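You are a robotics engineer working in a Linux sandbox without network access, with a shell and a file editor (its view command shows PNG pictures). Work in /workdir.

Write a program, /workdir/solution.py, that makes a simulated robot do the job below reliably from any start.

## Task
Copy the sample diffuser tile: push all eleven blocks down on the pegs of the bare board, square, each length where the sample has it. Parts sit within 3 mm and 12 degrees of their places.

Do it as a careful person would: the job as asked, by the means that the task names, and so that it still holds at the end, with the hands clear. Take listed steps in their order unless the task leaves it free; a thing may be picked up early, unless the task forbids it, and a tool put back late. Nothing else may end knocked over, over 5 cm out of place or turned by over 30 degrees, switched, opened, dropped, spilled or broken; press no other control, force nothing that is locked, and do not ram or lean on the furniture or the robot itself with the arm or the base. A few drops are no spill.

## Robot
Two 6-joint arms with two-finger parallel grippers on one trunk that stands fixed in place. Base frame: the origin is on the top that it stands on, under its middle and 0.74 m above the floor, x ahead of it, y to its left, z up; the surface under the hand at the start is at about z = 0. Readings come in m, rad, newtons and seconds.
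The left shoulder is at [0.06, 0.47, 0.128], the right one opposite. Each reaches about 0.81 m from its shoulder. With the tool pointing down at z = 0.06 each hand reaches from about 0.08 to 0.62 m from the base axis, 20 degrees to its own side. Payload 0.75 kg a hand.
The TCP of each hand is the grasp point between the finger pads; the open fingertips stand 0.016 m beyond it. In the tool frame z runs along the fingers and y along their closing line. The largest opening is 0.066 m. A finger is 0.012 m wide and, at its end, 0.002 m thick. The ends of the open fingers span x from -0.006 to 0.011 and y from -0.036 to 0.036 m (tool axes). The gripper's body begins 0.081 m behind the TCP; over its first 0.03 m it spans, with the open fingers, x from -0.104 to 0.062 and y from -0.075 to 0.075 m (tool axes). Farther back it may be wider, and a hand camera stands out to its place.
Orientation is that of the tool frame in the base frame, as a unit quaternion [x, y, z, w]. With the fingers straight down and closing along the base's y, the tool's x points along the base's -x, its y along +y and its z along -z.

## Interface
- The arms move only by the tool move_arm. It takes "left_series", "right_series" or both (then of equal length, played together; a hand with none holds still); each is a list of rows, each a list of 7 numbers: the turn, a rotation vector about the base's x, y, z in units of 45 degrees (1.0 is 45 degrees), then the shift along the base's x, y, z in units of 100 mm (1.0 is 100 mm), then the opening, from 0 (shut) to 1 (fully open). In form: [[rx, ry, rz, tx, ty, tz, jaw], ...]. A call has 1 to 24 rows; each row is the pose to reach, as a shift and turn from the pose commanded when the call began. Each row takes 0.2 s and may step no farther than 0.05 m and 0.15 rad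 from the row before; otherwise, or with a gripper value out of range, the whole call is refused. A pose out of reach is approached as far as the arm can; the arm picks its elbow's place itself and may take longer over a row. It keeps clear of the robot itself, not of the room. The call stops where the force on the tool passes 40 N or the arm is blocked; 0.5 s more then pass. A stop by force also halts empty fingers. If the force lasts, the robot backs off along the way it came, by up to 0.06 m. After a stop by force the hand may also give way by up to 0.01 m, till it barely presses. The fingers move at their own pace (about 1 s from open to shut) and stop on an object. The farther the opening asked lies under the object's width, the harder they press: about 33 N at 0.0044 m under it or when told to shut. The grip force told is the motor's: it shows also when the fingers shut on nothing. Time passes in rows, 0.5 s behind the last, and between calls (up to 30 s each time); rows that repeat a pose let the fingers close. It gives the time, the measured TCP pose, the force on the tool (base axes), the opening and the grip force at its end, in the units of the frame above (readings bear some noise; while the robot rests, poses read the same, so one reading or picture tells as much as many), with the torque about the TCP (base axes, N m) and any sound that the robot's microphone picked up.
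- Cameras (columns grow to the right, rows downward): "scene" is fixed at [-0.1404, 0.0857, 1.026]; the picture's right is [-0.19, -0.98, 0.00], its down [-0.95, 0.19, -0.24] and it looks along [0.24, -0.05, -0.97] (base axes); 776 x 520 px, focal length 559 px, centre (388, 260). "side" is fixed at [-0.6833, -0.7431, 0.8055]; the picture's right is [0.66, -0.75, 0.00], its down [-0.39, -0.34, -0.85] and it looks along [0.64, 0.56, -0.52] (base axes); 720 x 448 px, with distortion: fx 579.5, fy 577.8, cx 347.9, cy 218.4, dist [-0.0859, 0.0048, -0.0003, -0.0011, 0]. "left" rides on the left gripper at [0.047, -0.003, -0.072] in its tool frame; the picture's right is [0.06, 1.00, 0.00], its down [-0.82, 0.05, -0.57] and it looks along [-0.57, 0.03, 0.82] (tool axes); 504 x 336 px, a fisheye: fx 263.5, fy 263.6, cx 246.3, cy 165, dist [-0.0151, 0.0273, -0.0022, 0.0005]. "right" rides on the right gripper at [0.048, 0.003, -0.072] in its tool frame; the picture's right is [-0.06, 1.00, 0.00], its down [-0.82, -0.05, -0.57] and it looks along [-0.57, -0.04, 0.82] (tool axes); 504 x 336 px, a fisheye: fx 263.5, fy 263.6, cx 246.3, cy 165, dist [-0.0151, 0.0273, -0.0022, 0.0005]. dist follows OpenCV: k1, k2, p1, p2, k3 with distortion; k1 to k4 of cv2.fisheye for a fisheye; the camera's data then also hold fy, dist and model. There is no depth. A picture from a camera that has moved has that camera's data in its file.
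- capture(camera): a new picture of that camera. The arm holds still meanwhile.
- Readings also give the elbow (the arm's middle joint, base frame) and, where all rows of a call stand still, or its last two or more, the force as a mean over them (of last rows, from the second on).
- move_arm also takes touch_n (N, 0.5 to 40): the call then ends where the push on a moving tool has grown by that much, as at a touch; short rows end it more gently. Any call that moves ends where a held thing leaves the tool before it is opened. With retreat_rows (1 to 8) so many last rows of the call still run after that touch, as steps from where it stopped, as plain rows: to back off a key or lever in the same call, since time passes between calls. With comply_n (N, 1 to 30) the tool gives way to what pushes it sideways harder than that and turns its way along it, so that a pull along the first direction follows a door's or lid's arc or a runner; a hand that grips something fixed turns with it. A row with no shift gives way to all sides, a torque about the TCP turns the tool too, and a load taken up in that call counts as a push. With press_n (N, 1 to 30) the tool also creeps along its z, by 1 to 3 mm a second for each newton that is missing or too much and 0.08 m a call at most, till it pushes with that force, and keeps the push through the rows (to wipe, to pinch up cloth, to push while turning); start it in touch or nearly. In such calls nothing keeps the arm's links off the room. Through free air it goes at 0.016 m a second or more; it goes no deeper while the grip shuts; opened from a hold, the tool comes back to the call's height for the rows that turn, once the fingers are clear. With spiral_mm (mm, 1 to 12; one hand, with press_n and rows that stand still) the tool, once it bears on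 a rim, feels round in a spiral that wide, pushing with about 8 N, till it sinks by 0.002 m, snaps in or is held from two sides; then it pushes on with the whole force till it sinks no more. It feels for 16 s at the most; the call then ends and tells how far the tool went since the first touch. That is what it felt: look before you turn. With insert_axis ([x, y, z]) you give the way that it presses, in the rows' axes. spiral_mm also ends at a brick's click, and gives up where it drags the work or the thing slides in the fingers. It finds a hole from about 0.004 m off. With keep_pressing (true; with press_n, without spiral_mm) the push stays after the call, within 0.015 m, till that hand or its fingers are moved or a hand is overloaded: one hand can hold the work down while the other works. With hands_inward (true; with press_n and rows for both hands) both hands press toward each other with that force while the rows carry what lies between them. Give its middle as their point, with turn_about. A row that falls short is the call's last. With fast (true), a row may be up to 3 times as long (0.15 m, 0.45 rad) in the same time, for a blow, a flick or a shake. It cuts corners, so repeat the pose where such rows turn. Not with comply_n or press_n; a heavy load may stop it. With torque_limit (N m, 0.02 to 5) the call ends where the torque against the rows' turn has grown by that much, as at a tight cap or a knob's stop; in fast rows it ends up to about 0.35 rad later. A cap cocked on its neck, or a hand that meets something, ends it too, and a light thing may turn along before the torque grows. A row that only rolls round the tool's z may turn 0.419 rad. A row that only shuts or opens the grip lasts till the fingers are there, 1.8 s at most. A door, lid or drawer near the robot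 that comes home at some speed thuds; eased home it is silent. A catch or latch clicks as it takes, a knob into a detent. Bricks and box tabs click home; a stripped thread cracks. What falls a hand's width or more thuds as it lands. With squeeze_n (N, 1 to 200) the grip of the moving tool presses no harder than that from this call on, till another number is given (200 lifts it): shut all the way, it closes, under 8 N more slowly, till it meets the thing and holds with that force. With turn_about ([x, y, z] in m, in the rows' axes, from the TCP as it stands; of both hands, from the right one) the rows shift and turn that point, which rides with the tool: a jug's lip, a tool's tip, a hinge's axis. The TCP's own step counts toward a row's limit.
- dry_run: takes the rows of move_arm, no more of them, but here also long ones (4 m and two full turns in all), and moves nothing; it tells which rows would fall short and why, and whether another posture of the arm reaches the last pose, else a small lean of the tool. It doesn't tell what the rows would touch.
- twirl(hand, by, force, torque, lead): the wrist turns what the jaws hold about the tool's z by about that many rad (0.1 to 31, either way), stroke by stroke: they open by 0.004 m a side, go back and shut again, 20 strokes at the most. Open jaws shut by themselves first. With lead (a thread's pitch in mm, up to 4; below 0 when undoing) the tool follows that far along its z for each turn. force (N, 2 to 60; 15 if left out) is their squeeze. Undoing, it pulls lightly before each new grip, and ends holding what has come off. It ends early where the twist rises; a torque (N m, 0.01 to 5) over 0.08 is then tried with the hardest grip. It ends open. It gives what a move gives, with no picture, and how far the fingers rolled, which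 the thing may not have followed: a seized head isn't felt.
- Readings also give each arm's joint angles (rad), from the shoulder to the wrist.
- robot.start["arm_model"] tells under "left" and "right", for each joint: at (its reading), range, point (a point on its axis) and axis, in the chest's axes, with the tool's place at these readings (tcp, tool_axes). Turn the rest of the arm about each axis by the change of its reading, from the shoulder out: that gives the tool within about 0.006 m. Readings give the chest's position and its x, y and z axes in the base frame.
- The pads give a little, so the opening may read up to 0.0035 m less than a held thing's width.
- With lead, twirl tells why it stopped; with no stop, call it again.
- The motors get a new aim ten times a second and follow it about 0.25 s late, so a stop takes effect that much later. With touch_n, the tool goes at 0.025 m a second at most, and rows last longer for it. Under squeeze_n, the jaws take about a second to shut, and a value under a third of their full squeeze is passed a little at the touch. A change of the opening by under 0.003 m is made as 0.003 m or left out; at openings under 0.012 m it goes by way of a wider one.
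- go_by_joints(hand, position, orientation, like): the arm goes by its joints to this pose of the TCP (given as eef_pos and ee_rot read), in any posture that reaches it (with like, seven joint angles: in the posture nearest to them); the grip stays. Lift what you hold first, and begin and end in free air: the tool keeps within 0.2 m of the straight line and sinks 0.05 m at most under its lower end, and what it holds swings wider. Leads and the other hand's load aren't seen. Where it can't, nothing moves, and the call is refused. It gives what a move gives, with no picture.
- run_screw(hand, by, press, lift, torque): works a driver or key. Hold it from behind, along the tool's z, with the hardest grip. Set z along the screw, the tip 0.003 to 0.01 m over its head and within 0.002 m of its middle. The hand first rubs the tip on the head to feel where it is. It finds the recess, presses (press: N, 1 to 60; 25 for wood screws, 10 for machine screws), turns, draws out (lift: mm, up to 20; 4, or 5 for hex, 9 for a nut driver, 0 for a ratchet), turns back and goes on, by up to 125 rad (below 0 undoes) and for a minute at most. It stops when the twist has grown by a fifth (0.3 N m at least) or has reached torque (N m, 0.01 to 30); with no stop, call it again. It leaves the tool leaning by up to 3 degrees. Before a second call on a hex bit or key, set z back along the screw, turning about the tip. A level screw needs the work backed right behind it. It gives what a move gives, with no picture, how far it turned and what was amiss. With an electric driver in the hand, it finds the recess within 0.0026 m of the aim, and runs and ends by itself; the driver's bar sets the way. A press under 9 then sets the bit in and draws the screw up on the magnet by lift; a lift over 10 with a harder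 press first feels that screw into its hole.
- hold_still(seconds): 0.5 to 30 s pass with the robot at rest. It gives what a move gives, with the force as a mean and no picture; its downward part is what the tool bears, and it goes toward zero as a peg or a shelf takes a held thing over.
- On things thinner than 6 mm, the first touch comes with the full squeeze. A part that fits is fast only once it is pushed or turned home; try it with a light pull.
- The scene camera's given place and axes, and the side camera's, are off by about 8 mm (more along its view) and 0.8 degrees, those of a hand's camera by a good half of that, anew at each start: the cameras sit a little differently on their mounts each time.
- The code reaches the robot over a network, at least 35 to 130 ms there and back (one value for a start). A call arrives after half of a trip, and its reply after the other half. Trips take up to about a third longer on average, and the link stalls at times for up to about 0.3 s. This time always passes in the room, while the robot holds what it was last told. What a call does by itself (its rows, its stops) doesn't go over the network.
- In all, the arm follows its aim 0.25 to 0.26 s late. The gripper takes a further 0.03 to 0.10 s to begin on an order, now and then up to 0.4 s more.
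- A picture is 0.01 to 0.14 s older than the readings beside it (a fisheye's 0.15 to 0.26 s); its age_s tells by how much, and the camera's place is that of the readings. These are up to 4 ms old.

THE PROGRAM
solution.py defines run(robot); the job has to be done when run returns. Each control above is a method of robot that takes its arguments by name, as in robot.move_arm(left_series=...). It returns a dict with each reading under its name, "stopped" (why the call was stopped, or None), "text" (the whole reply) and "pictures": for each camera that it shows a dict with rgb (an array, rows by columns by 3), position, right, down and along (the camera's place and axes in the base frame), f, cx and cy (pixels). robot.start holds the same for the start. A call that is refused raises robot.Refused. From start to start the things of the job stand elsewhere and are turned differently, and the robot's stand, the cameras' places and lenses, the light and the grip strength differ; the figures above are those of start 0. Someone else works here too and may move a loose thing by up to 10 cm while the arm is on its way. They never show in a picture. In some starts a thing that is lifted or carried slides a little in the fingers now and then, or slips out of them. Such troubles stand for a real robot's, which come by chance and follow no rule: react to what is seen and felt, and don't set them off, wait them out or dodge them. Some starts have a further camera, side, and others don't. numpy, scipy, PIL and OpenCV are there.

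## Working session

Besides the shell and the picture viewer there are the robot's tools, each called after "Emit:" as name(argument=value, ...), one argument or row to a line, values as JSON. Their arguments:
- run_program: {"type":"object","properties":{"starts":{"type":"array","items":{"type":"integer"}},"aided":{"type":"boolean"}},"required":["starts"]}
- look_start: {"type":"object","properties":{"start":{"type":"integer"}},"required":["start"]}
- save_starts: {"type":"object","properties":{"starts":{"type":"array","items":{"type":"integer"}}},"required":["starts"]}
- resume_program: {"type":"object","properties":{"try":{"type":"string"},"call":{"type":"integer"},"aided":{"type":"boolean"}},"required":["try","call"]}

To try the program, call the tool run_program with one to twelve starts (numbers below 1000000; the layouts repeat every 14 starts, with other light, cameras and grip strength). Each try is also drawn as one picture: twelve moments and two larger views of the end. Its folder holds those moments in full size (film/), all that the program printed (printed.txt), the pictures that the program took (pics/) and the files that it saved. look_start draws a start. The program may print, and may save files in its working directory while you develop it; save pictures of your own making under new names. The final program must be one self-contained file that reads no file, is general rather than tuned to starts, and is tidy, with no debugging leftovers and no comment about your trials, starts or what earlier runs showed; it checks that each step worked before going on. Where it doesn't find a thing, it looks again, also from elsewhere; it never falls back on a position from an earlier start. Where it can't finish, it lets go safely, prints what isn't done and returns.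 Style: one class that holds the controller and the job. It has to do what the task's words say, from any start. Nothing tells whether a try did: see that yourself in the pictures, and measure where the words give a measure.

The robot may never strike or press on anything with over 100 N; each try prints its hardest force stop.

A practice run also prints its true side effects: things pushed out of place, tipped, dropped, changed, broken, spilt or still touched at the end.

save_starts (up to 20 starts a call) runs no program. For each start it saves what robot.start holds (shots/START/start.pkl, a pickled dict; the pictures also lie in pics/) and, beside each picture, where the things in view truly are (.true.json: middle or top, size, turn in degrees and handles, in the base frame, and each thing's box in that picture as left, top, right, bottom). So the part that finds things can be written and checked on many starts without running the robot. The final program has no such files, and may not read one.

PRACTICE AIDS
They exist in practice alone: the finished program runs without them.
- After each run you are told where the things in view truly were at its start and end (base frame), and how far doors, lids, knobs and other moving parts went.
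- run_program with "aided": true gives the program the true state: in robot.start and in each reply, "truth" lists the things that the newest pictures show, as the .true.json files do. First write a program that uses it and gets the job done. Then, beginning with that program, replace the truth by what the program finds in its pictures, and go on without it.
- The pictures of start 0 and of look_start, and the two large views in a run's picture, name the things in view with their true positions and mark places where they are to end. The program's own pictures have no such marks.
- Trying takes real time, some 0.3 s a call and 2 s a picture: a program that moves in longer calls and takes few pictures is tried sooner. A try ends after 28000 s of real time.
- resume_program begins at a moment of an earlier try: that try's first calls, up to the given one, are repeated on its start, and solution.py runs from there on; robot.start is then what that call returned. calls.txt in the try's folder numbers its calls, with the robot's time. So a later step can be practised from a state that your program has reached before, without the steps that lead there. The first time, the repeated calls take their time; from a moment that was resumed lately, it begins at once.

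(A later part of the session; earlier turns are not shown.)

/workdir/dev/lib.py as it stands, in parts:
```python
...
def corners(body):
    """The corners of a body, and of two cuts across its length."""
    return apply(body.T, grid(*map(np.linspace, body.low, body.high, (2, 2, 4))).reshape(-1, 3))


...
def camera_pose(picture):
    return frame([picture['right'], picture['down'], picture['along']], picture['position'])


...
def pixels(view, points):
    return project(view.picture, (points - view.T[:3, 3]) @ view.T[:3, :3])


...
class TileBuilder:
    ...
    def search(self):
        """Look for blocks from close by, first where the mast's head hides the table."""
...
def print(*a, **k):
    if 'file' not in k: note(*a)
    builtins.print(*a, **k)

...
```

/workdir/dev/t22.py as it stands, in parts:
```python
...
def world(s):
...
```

View /workdir/tmp/m.jpg

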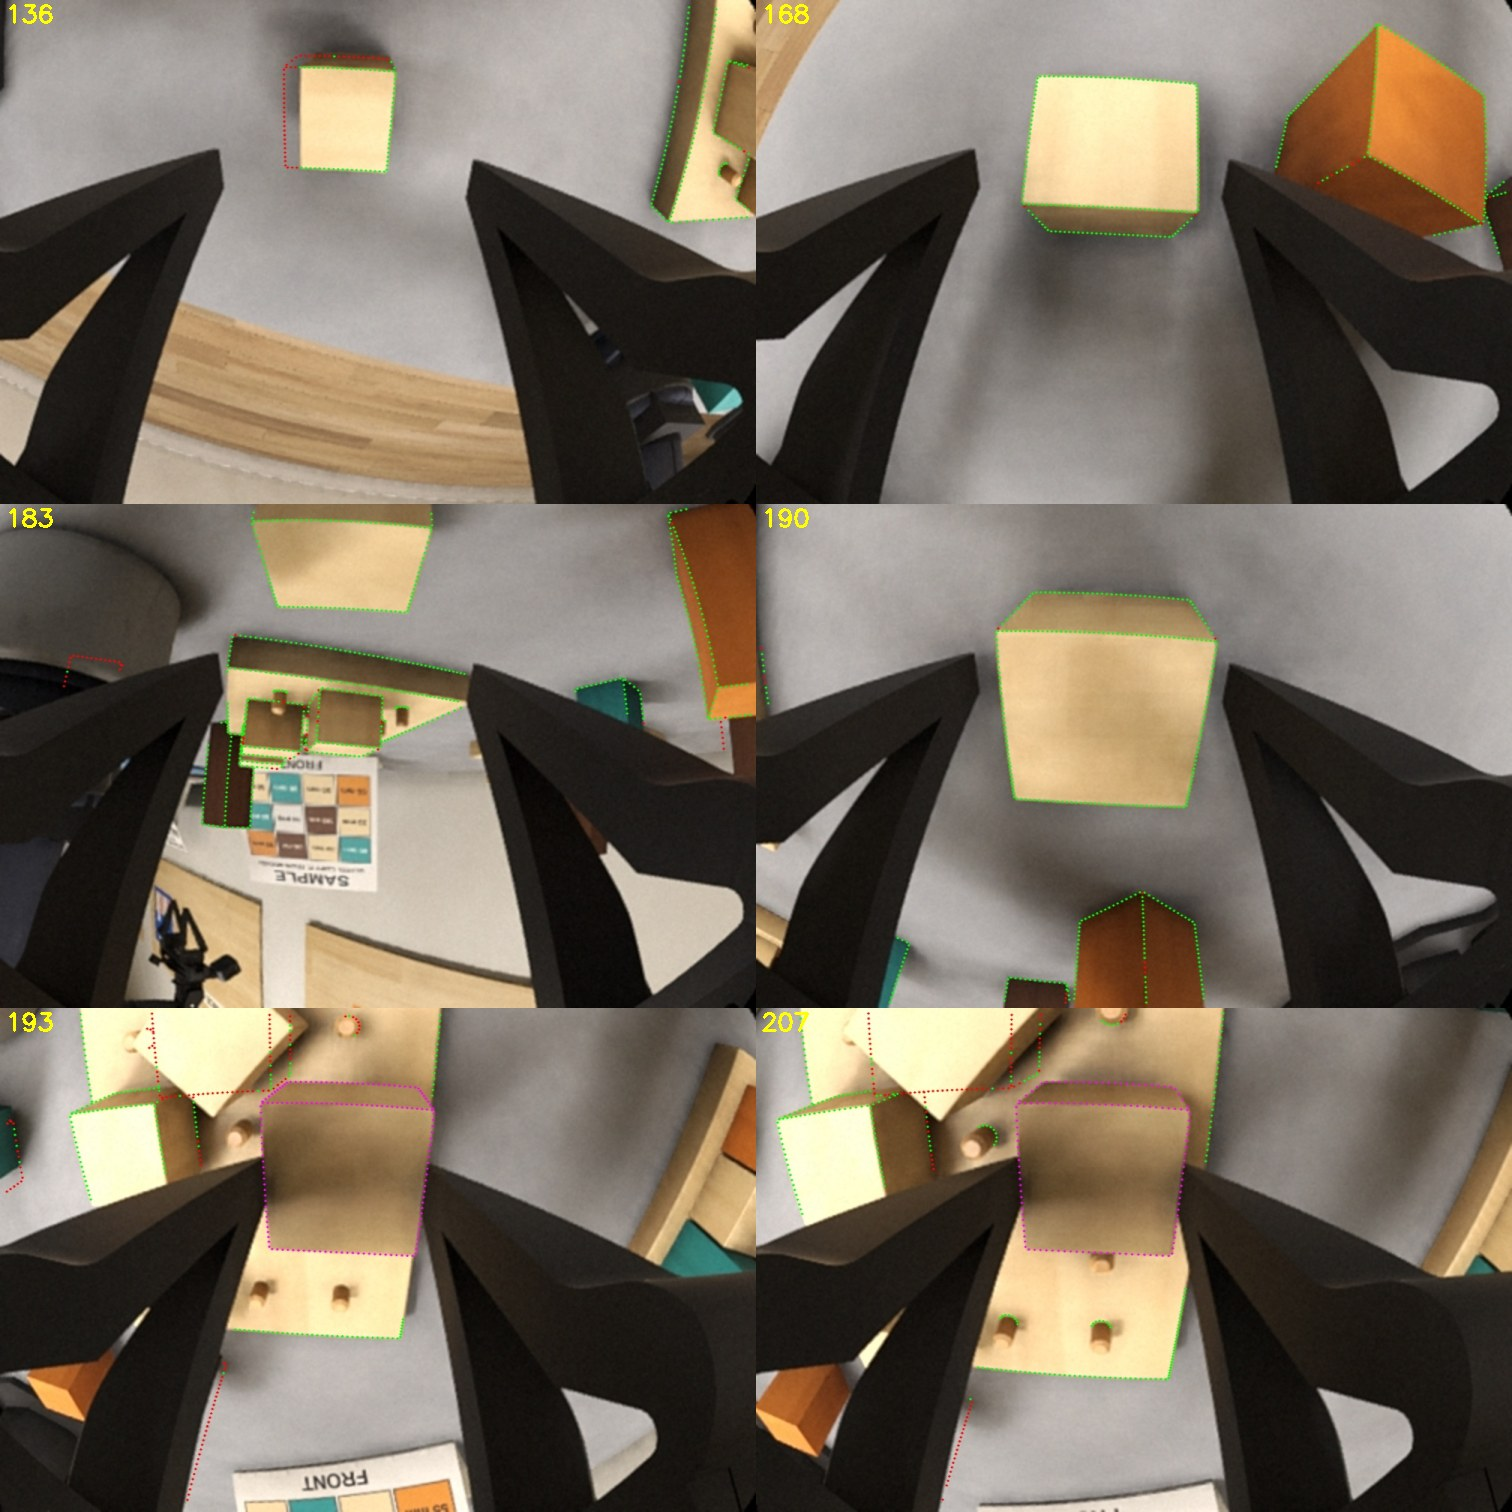

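```bash
cd /workdir/dev; cat > t43.py <<'E'
from t22 import *
rows=[]
for s in range(54):
    if not os.path.exists(f'../shots/{s}/start.pkl'): continue
    j=world(s); pic=j.robot.start['pictures']['scene']; v=Record(picture=pic,T=camera_pose(pic))
    def inside(bs):
        if not bs: return -1
        p=pixels(v,np.concatenate([corners(b) for b in bs])); h,w=pic['rgb'].shape[:2]
        return ((p>0)&(p<(w,h))).all(1).mean()
    rows.append((s,inside([j.board]),inside([b for b in j.scenery if b.kind!='card']),inside([b for b in j.scenery if b.kind=='card' and b.high[2]!=.12]),inside([b for b in j.scenery if b.high[2]==.12]),inside(j.loose),pic['f'],*pic['position'],*pic['rgb'].shape[:2]))
R=np.array(rows); builtins.print(R[:,1:].min(0),R[:,1:].max(0)); builtins.print(R[(R[:,1:4].min(1)<1)|(R[:,5]<1)][:,:6])
E
python3 t43.py; cd ..; grep -c "slipped" runs/02*/trace.txt | awk -F: '{n++; if($2>0)k++} END{print k,n}'; for f in $(grep -l "slipped" runs/0[12]*/trace.txt); do echo $f; grep -B30 -A3 "^Trouble: the block slipped" $f | grep "== move\|STOPPED\|stock" | cut -c1-90,200-330 | tail -8; done; sed -n '236,290p' runs/025_start39/trace.txt | cut -c1-200
```

```text
[  1.     1.     0.6    0.06   1.   307.5   -0.37  -0.31   0.63 520.   776.  ] [  1.     1.     1.     1.     1.   714.3    0.25   0.32   1.4  520.   776.  ]
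[[ 0.    1.    1.    0.92  1.    1.  ]
 [ 3.    1.    1.    0.9   0.75  1.  ]
 [ 4.    1.    1.    0.92  0.94  1.  ]
 [ 5.    1.    1.    0.98  1.    1.  ]
 [ 6.    1.    1.    0.98  0.94  1.  ]
 [10.    1.    1.    0.98  0.88  1.  ]
 [12.    1.    1.    0.98  0.88  1.  ]
 [14.    1.    1.    0.98  1.    1.  ]
 [15.    1.    1.    0.98  0.5   1.  ]
 [17.    1.    1.    0.98  1.    1.  ]
 [18.    1.    1.    0.75  0.5   1.  ]
 [21.    1.    1.    0.62  0.5   1.  ]
 [22.    1.    1.    0.96  0.25  1.  ]
 [24.    1.    1.    0.92  0.81  1.  ]
 [26.    1.    1.    0.96  1.    1.  ]
 [31.    1.    1.    0.88  1.    1.  ]
 [35.    1.    1.    0.83  0.69  1.  ]
 [37.    1.    1.    0.98  0.56  1.  ]
 [38.    1.    1.    0.98  0.31  1.  ]
 [39.    1.    1.    0.6   0.94  1.  ]
 [40.    1.    1.    0.98  0.62  1.  ]
 [41.    1.    1.    0.9   0.5   1.  ]
 [42.    1.    1.    0.94  0.06  1.  ]
 [45.    1.    1.    0.71  1.    1.  ]
 [46.    1.    1.    0.83  0.81  1.  ]
 [52.    1.    1.    0.92  0.5   1.  ]
 [53.    1.    1.    0.83  1.    1.  ]]
5 36
runs/021_start7/trace.txt
== move right beige [ 320.73 -285.59] cell 11 cost 4.4 pitch 0 5.0s
128 STOPPED stopped in row 5 (right hand): the held thing left the tool; the commanded pos
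131 stock [('be', -16, -327, 15), ('or', 130, -264, 27), ('br', 155, 122, 52), ('te', 43, 1, -284, 15)]
runs/025_start26/trace.txt
== move left beige [126.82 315.05] cell 1 cost 4.9 pitch 0 1.2s
80 STOPPED stopped in row 7 (left hand): the held thing left the tool; the commanded pose 
84 stock [('be', -3, -321, 15), ('te', 27, -117, 40), ('te', 133, -240, 40), ('or', 65, -2173, 15), ('be', 105, 277, 15)]
== move left beige [105.05 277.29] cell 9 cost 3.5 pitch 0 1.2s
runs/025_start28/trace.txt
== move left orange [ 17.22 189.06] cell 3 cost 0.0 pitch 0 0.9s
== move right orange [ 204.16 -226.83] cell 8 cost 1.6 pitch 0 0.5s
133 STOPPED stopped in row 5 (right hand): the held thing left the tool; the commanded pos
136 stock [('te', -1, -237, 40), ('br', 108, -159, 52), ('te', 253, -149, 40), ('te', 209,
== move right orange [ 193.28 -221.63] cell None cost 0.8 pitch 90 2.1s
runs/025_start31/trace.txt
== move left beige [100.55 242.27] cell 4 cost 3.3 pitch 12 1.1s
56 STOPPED stopped in row 7 (left hand): the held thing left the tool; the commanded pose 
59 stock [('br', 98, 150, 52), ('be', 208, -382, 15), ('be', 140, -335, 15), ('te', 33, -29, 28), ('be', 107, 214, 15)]
== move left beige [107.36 214.22] cell 1 cost 3.3 pitch 12 1.1s
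runs/025_start39/trace.txt
69 STOPPED stopped in row 6 (left hand): the held thing left the tool; the commanded pose 
72 stock [('br', 194, -192, 52), ('te', 34, -101, 40), ('br', 109, 152, 53), ('te', 20, -2 184, 15)]
== move right beige [ 123.53 -301.03] cell 9 cost 4.8 pitch 12 0.8s
391 stock [('br', 190, -195, 52), ('te', 30, -104, 40), ('te', 17, -249, 40), ('te', 274, 
== move right orange [63.26 91.14] cell 8 cost 2.6 pitch 0 0.5s
404 STOPPED stopped in row 8 (right hand): the held thing left the tool; the commanded pos
408 stock [('br', 190, -195, 52), ('te', 30, -104, 40), ('te', 17, -249, 40), ('te', 274, 
== move left orange [42.59 76.11] cell None cost 4.9 pitch 65 1.2s
368 l m 0.92/519 b0.94 E [-1.2 -9.5  4.5 -0.8  0.9  3.1] off [-1.65  1.18] z 30.7 tilt 1.4 yaw -0.2 | held 0.98 foot [-1.77 -0.19 49.75] F [-0. -3.  1.] 0.1s
    steer -1.0 1.0 z 25.0
370 l m 0.91/517 b0.94 E [-0.7 -9.   3.6 -0.6  0.8  3.2] off [-1.39  0.87] z 30.4 tilt 0.6 yaw -0.2 | held 0.98 foot [-1.81 -0.13 49.8 ] F [-1. -2.  6.] 0.1s
    steer -1.0 1.0 z 20.0
372 l m 0.93/515 b0.95 E [-0.7 -9.3  3.9 -0.7  0.9  3.2] off [-1.42  0.5 ] z 29.9 tilt 2.2 yaw -0.1 | held 0.99 foot [-3.04 -0.08 49.45] F [-2.  1. 11.] 0.1s
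    steer -1.0 1.0 z 33.0
374 l m 0.92/427 b0.94 E [-1.2 -9.4  4.1 -0.5  0.6  3.2] off [-1.32  1.32] z 30.5 tilt 0.5 yaw -0.1 | held 0.99 foot [-3.18 -0.22 49.42] F [ 1. -3. -0.] 0.1s
    steer -1.0 1.0 z 25.0
376 l m 0.93/427 b0.95 E [-1.5 -9.4  4.  -0.6  0.6  3.2] off [-1.74  0.98] z 30.1 tilt 0.7 yaw 0.2 | held 0.94 foot [-3.48 -0.15 49.3 ] F [-0.  1.  8.] 0.1s
    steer -1.0 1.0 z 20.0
378 l m 0.93/510 b0.94 E [-1.3 -9.4  3.7 -0.6  0.6  3.2] off [-1.63  1.13] z 29.7 tilt 1.2 yaw 0.2 | held 0.96 foot [-3.93 -0.02 49.31] F [-2.  2.  9.] 0.1s
    steer -1.0 1.0 z 15.0
380 l m 0.74/442 b0.72 E [ -3.4 -11.8   4.8  -0.5   0.7   3.8] off [1.54 1.  ] z 24.4 tilt 27.0 yaw 0.1 | held 1.00 foot [-20.05  -0.11  40.15] F [-4. -2.  9.] 1.6s
Trouble: the block has shifted in the fingers
382 l m 0.86/114 b0.86 E [ -5.1 -16.5   6.7   0.8   1.2   4.7] held 0.93 foot [-21.17  -0.03  39.4 ] low 38.4 F [ 1. -2. -1.] 0.1s
384 l m 0.83/99 b0.83 E [ -5.  -15.7   4.    1.    1.1   4.7] held 0.99 foot [-20.6   -0.04  40.06] low 8.6 F [ 0. -0.  0.] 0.2s
388 l m 0.92/236 b0.85 E [ -4.8 -15.5   5.5   0.9   1.    4.7]  F [-0.  1. -2.] 0.1s
391 stock [('br', 190, -195, 52), ('te', 30, -104, 40), ('te', 17, -249, 40), ('te', 274, 139, 40), ('br', 233, 237, 52), ('or', 63, 91, 28)]
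== move right orange [63.26 91.14] cell 8 cost 2.6 pitch 0 0.5s
394 r m 0.88/600 b0.82 E [-9.9  1.7  2.6  3.6 -1.1  2.8] pick err [-11.94  -7.92  58.9   -0.3    0.28   1.19] seen 1.00 hole -0.01 F [-0. -5. -2.] 0.1s
396 r m 0.85/541 b0.75 E [-9.7  2.6  2.6  3.4 -1.3  2.8] pick err [ 2.25 -1.95 22.41 -1.13  0.04 -0.25] seen 1.00 hole 0.00 F [ 0. -1.  1.] 0.1s
398 r m 0.89/444 b0.76 E [-9.2  2.7  2.7  3.4 -1.2  2.9] pick err [-0.37 -0.82 -2.15 -0.73  0.14  0.11] seen 1.00 hole 0.00 F [-0.  3.  1.] 0.1s
400 r m 0.88/452 b0.76 E [-9.9  2.9  2.   3.3 -1.2  2.9] pick err [ 0.29  2.63  2.61  0.1  -0.2  -0.11] seen 1.00 hole -0.00 F [ 0. -2.  0.] 0.1s
402 r m 0.90/436 b0.80 E [-9.9  3.3  3.   3.5 -1.1  3. ] pick err [-0.97  1.72 -0.47 -0.08  0.15 -0.01] seen 1.00 hole -0.01 F [1. 3. 1.] 0.1s
403 gripped 0.035 23.1
404 STOPPED stopped in row 8 (right hand): the held thing left the tool; the commanded pose is now the measured one
Trouble: the block slipped out of the hand
408 stock [('br', 190, -195, 52), ('te', 30, -104, 40), ('te', 17, -249, 40), ('te', 274, 139, 40), ('br', 233, 237, 52), ('or-', 68, 65, 18)]
== move left orange [42.59 76.11] cell None cost 4.9 pitch 65 1.2s
   target [ 60. 120.   0.] axis [0. 0. 1.]
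411 l m 0.82/602 b0.78 E [ -4.9 -10.4   4.6   0.3  -0.8   3.7] pick err [-3.19 -7.5  68.92  0.52 -0.16  0.42] seen 1.00 hole 0.00 F [ 0.  2. -1.] 0.2s
413 l m 0.81/491 b0.72 E [ -5.2 -11.1   4.2   0.4  -1.    3.8] pick err [-0.69 -0.44 30.73  0.23 -0.21  0.38] seen 1.00 hole 0.00 F [-0. -1.  1.] 0.2s
415 l m 0.87/362 b0.78 E [ -5.4 -10.9   3.8   1.6  -2.2   4.6] pick err [ 0.7   0.47  1.62  1.05 -1.06  0.19] seen 1.00 hole 0.00 F [-0. -1.  1.] 0.1s
417 l m 0.88/347 b0.79 E [ -5.3 -10.6   4.    1.8  -2.6   4.6] pick err [-0.89 -0.02 -0.18  0.35 -0.29 -0.08] seen 1.00 hole 0.00 F [-0. -0.  1.] 0.1s
418 gripped 0.0356 22.8
420 l m 0.63/317 b0.97 E [-4.4 -4.8 -2.7 -2.1  3.5  1.8] held 1.00 foot [37.13  0.03 27.94] low 33.7 F [0. 0. 1.] 1.5s
422 l m 0.60/244 b0.93 E [-6.3 -4.7 -3.7 -1.7  3.1  2.3] held 1.00 foot [37.1   0.02 27.97] low 11.8 F [-1. -0.  0.] 0.2s
426 l m 0.75/774 b0.80 E [-6.2 -4.6 -4.5 -1.9  2.8  2.1]  F [ 0.  1. -2.] 0.3s
== move left orange [ 59.08 117.18] cell 8 cost 2.5 pitch 0 0.5s
429 l m 0.81/442 b0.68 E [ -5.3 -12.3   3.8  -0.9   0.6   3.3] pick err [-6.4  -4.21 67.5   1.21  0.22  0.36] seen 1.00 hole 1.22 F [-1.  2. -1.] 0.2s
Trouble: the orange block is the wrong way round
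432 stock [('br', 190, -195, 52), ('te', 30, -104, 40), ('te', 17, -249, 40), ('te', 276, 139, 40), ('br', 235, 237, 52), ('or', 60, 117, 28)]
== move left orange [ 59.78 117.12] cell None cost 0.7 pitch 55 3.4s
   target [ 32.5 120.   18. ] axis [1. 0. 0.]
436 l m 0.86/313 b0.84 E [ 4.3 -7.4 -0.9  0.8  1.7  3.6] pick err [ 3.36 -1.98 60.86  0.52  0.16  0.11] seen 1.00 hole 0.00 F [-0.  1.  2.] 0.1s
438 l m 0.91/403 b0.87 E [ 4.4 -7.5 -1.3  0.8  1.3  3.3] pick err [ 2.02 -1.69 29.44 -0.32 -0.04  0.5 ] seen 1.00 hole 0.00 F [ 1. -1.  2.] 0.1s
440 l m 0.91/334 b0.83 E [ 4.1 -5.2 -2.3  0.9  1.3  3.4] pick err [ 0.08 -0.32 -0.5  -0.66 -0.13  4.53] seen 1.00 hole 0.00 F [0. 0. 1.] 0.1s
442 l m 0.91/306 b0.81 E [ 3.7 -6.4 -2.5  1.   1.1  3.8] pick err [ 1.49  0.25 -0.72  0.46 -0.39  1.55] seen 1.00 hole 0.00 F [-1.  2.  1.] 0.1s
444 l m 0.95/291 b0.90 E [ 3.7 -6.6 -2.2  0.9  1.1  3.7] pick err [ 0.19  0.45  0.25  0.11 -0.15  1.59] seen 1.00 hole 0.00 F [-0.  2.  1.] 0.1s
446 l m 0.94/303 b0.91 E [ 4.4 -6.4 -2.8  1.   1.1  3.8] pick err [-0.88 -0.01 -0.29 -0.25 -0.62  2.57] seen 0.99 hole 0.00 F [-1.  2.  1.] 0.1s
448 l m 0.93/289 b0.84 E [ 3.9 -6.8 -2.8  1.   1.   3.6] pick err [ 0.98  1.1  -0.5   0.09 -0.12  1.06] seen 1.00 hole 0.00 F [-1.  2.  0.] 0.1s
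449 gripped 0.0356 23.2
452 l m 0.13/5 b0.13 E [ 0.8 -8.   2.8  1.  -0.7  3.4] held 0.92 foot [31.42 -0.05 34.83] low 33.4 F [-1.  3. -0.] 0.2s
454 l m 0.00/0 b0.00 E [ 0.8 -8.4  2.4  1.1 -0.8  3.4] held 0.93 foot [31.36 -0.05 34.92] low 11.1 F [0. 0. 1.] 0.2s
458 l m 0.95/206 b0.79 E [ 0.9 -9.4  4.6  1.8 -1.6  3.8]  F [-1.  0. -2.] 0.1s
```

```bash
cd /workdir; python3 - <<'E'
import glob,re,numpy as np
v=[]
for f in glob.glob('runs/02[345]*/trace.txt'):
    for l in open(f):
        m=re.search(r'pick err \[(.*?)\] seen ([\d.]+)',l)
        if m: v.append((float(m[2]),f[5:-10],l.split()[0],round(float(m[1].split()[2]))))
v.sort(); print(len(v),np.percentile([x[0] for x in v],[1,2,5,10,50])); print([x for x in v if x[0]<.88])
E
python3 -c "import scipy;print(scipy.__version__)"; cat dev/ed.py
```

```text
924 [0.5369 0.7722 0.93   0.95   0.99  ]
[(0.0, '023_start3', '145', 74), (0.0, '025_start39', '77', 28), (0.01, '025_start20', '41', 30), (0.06, '025_start22', '38', 72), (0.18, '025_start33', '47', 75), (0.42, '025_start39', '158', 71), (0.45, '024_start23', '64', 63), (0.47, '025_start39', '144', 1), (0.49, '024_start18', '510', 64), (0.53, '023_start3', '14', 58), (0.56, '025_start39', '148', 4), (0.56, '025_start39', '150', 4), (0.58, '025_start39', '146', 3), (0.59, '025_start39', '138', 29), (0.6, '025_start39', '136', 68), (0.64, '025_start31', '14', 57), (0.67, '025_start39', '140', 9), (0.67, '025_start39', '142', 40), (0.74, '025_start39', '113', 63), (0.81, '025_start20', '260', 30), (0.83, '025_start26', '153', 30), (0.83, '025_start35', '299', 0), (0.86, '025_start30', '284', 1), (0.86, '025_start35', '301', -1)]
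1.16.1
def sub(path, old, new):
    path = '/workdir/' + path
    s = open(path).read()
    assert s.count(old) == 1, (path, old[:80], s.count(old))
    open(path, 'w').write(s.replace(old, new))
def cut(path, a, b, new):
    path = '/workdir/' + path
    s = open(path).read()
    i = s.index(a); j = s.index(b, i) if b else len(s)
    open(path, 'w').write(s[:i] + new + s[j:])
```

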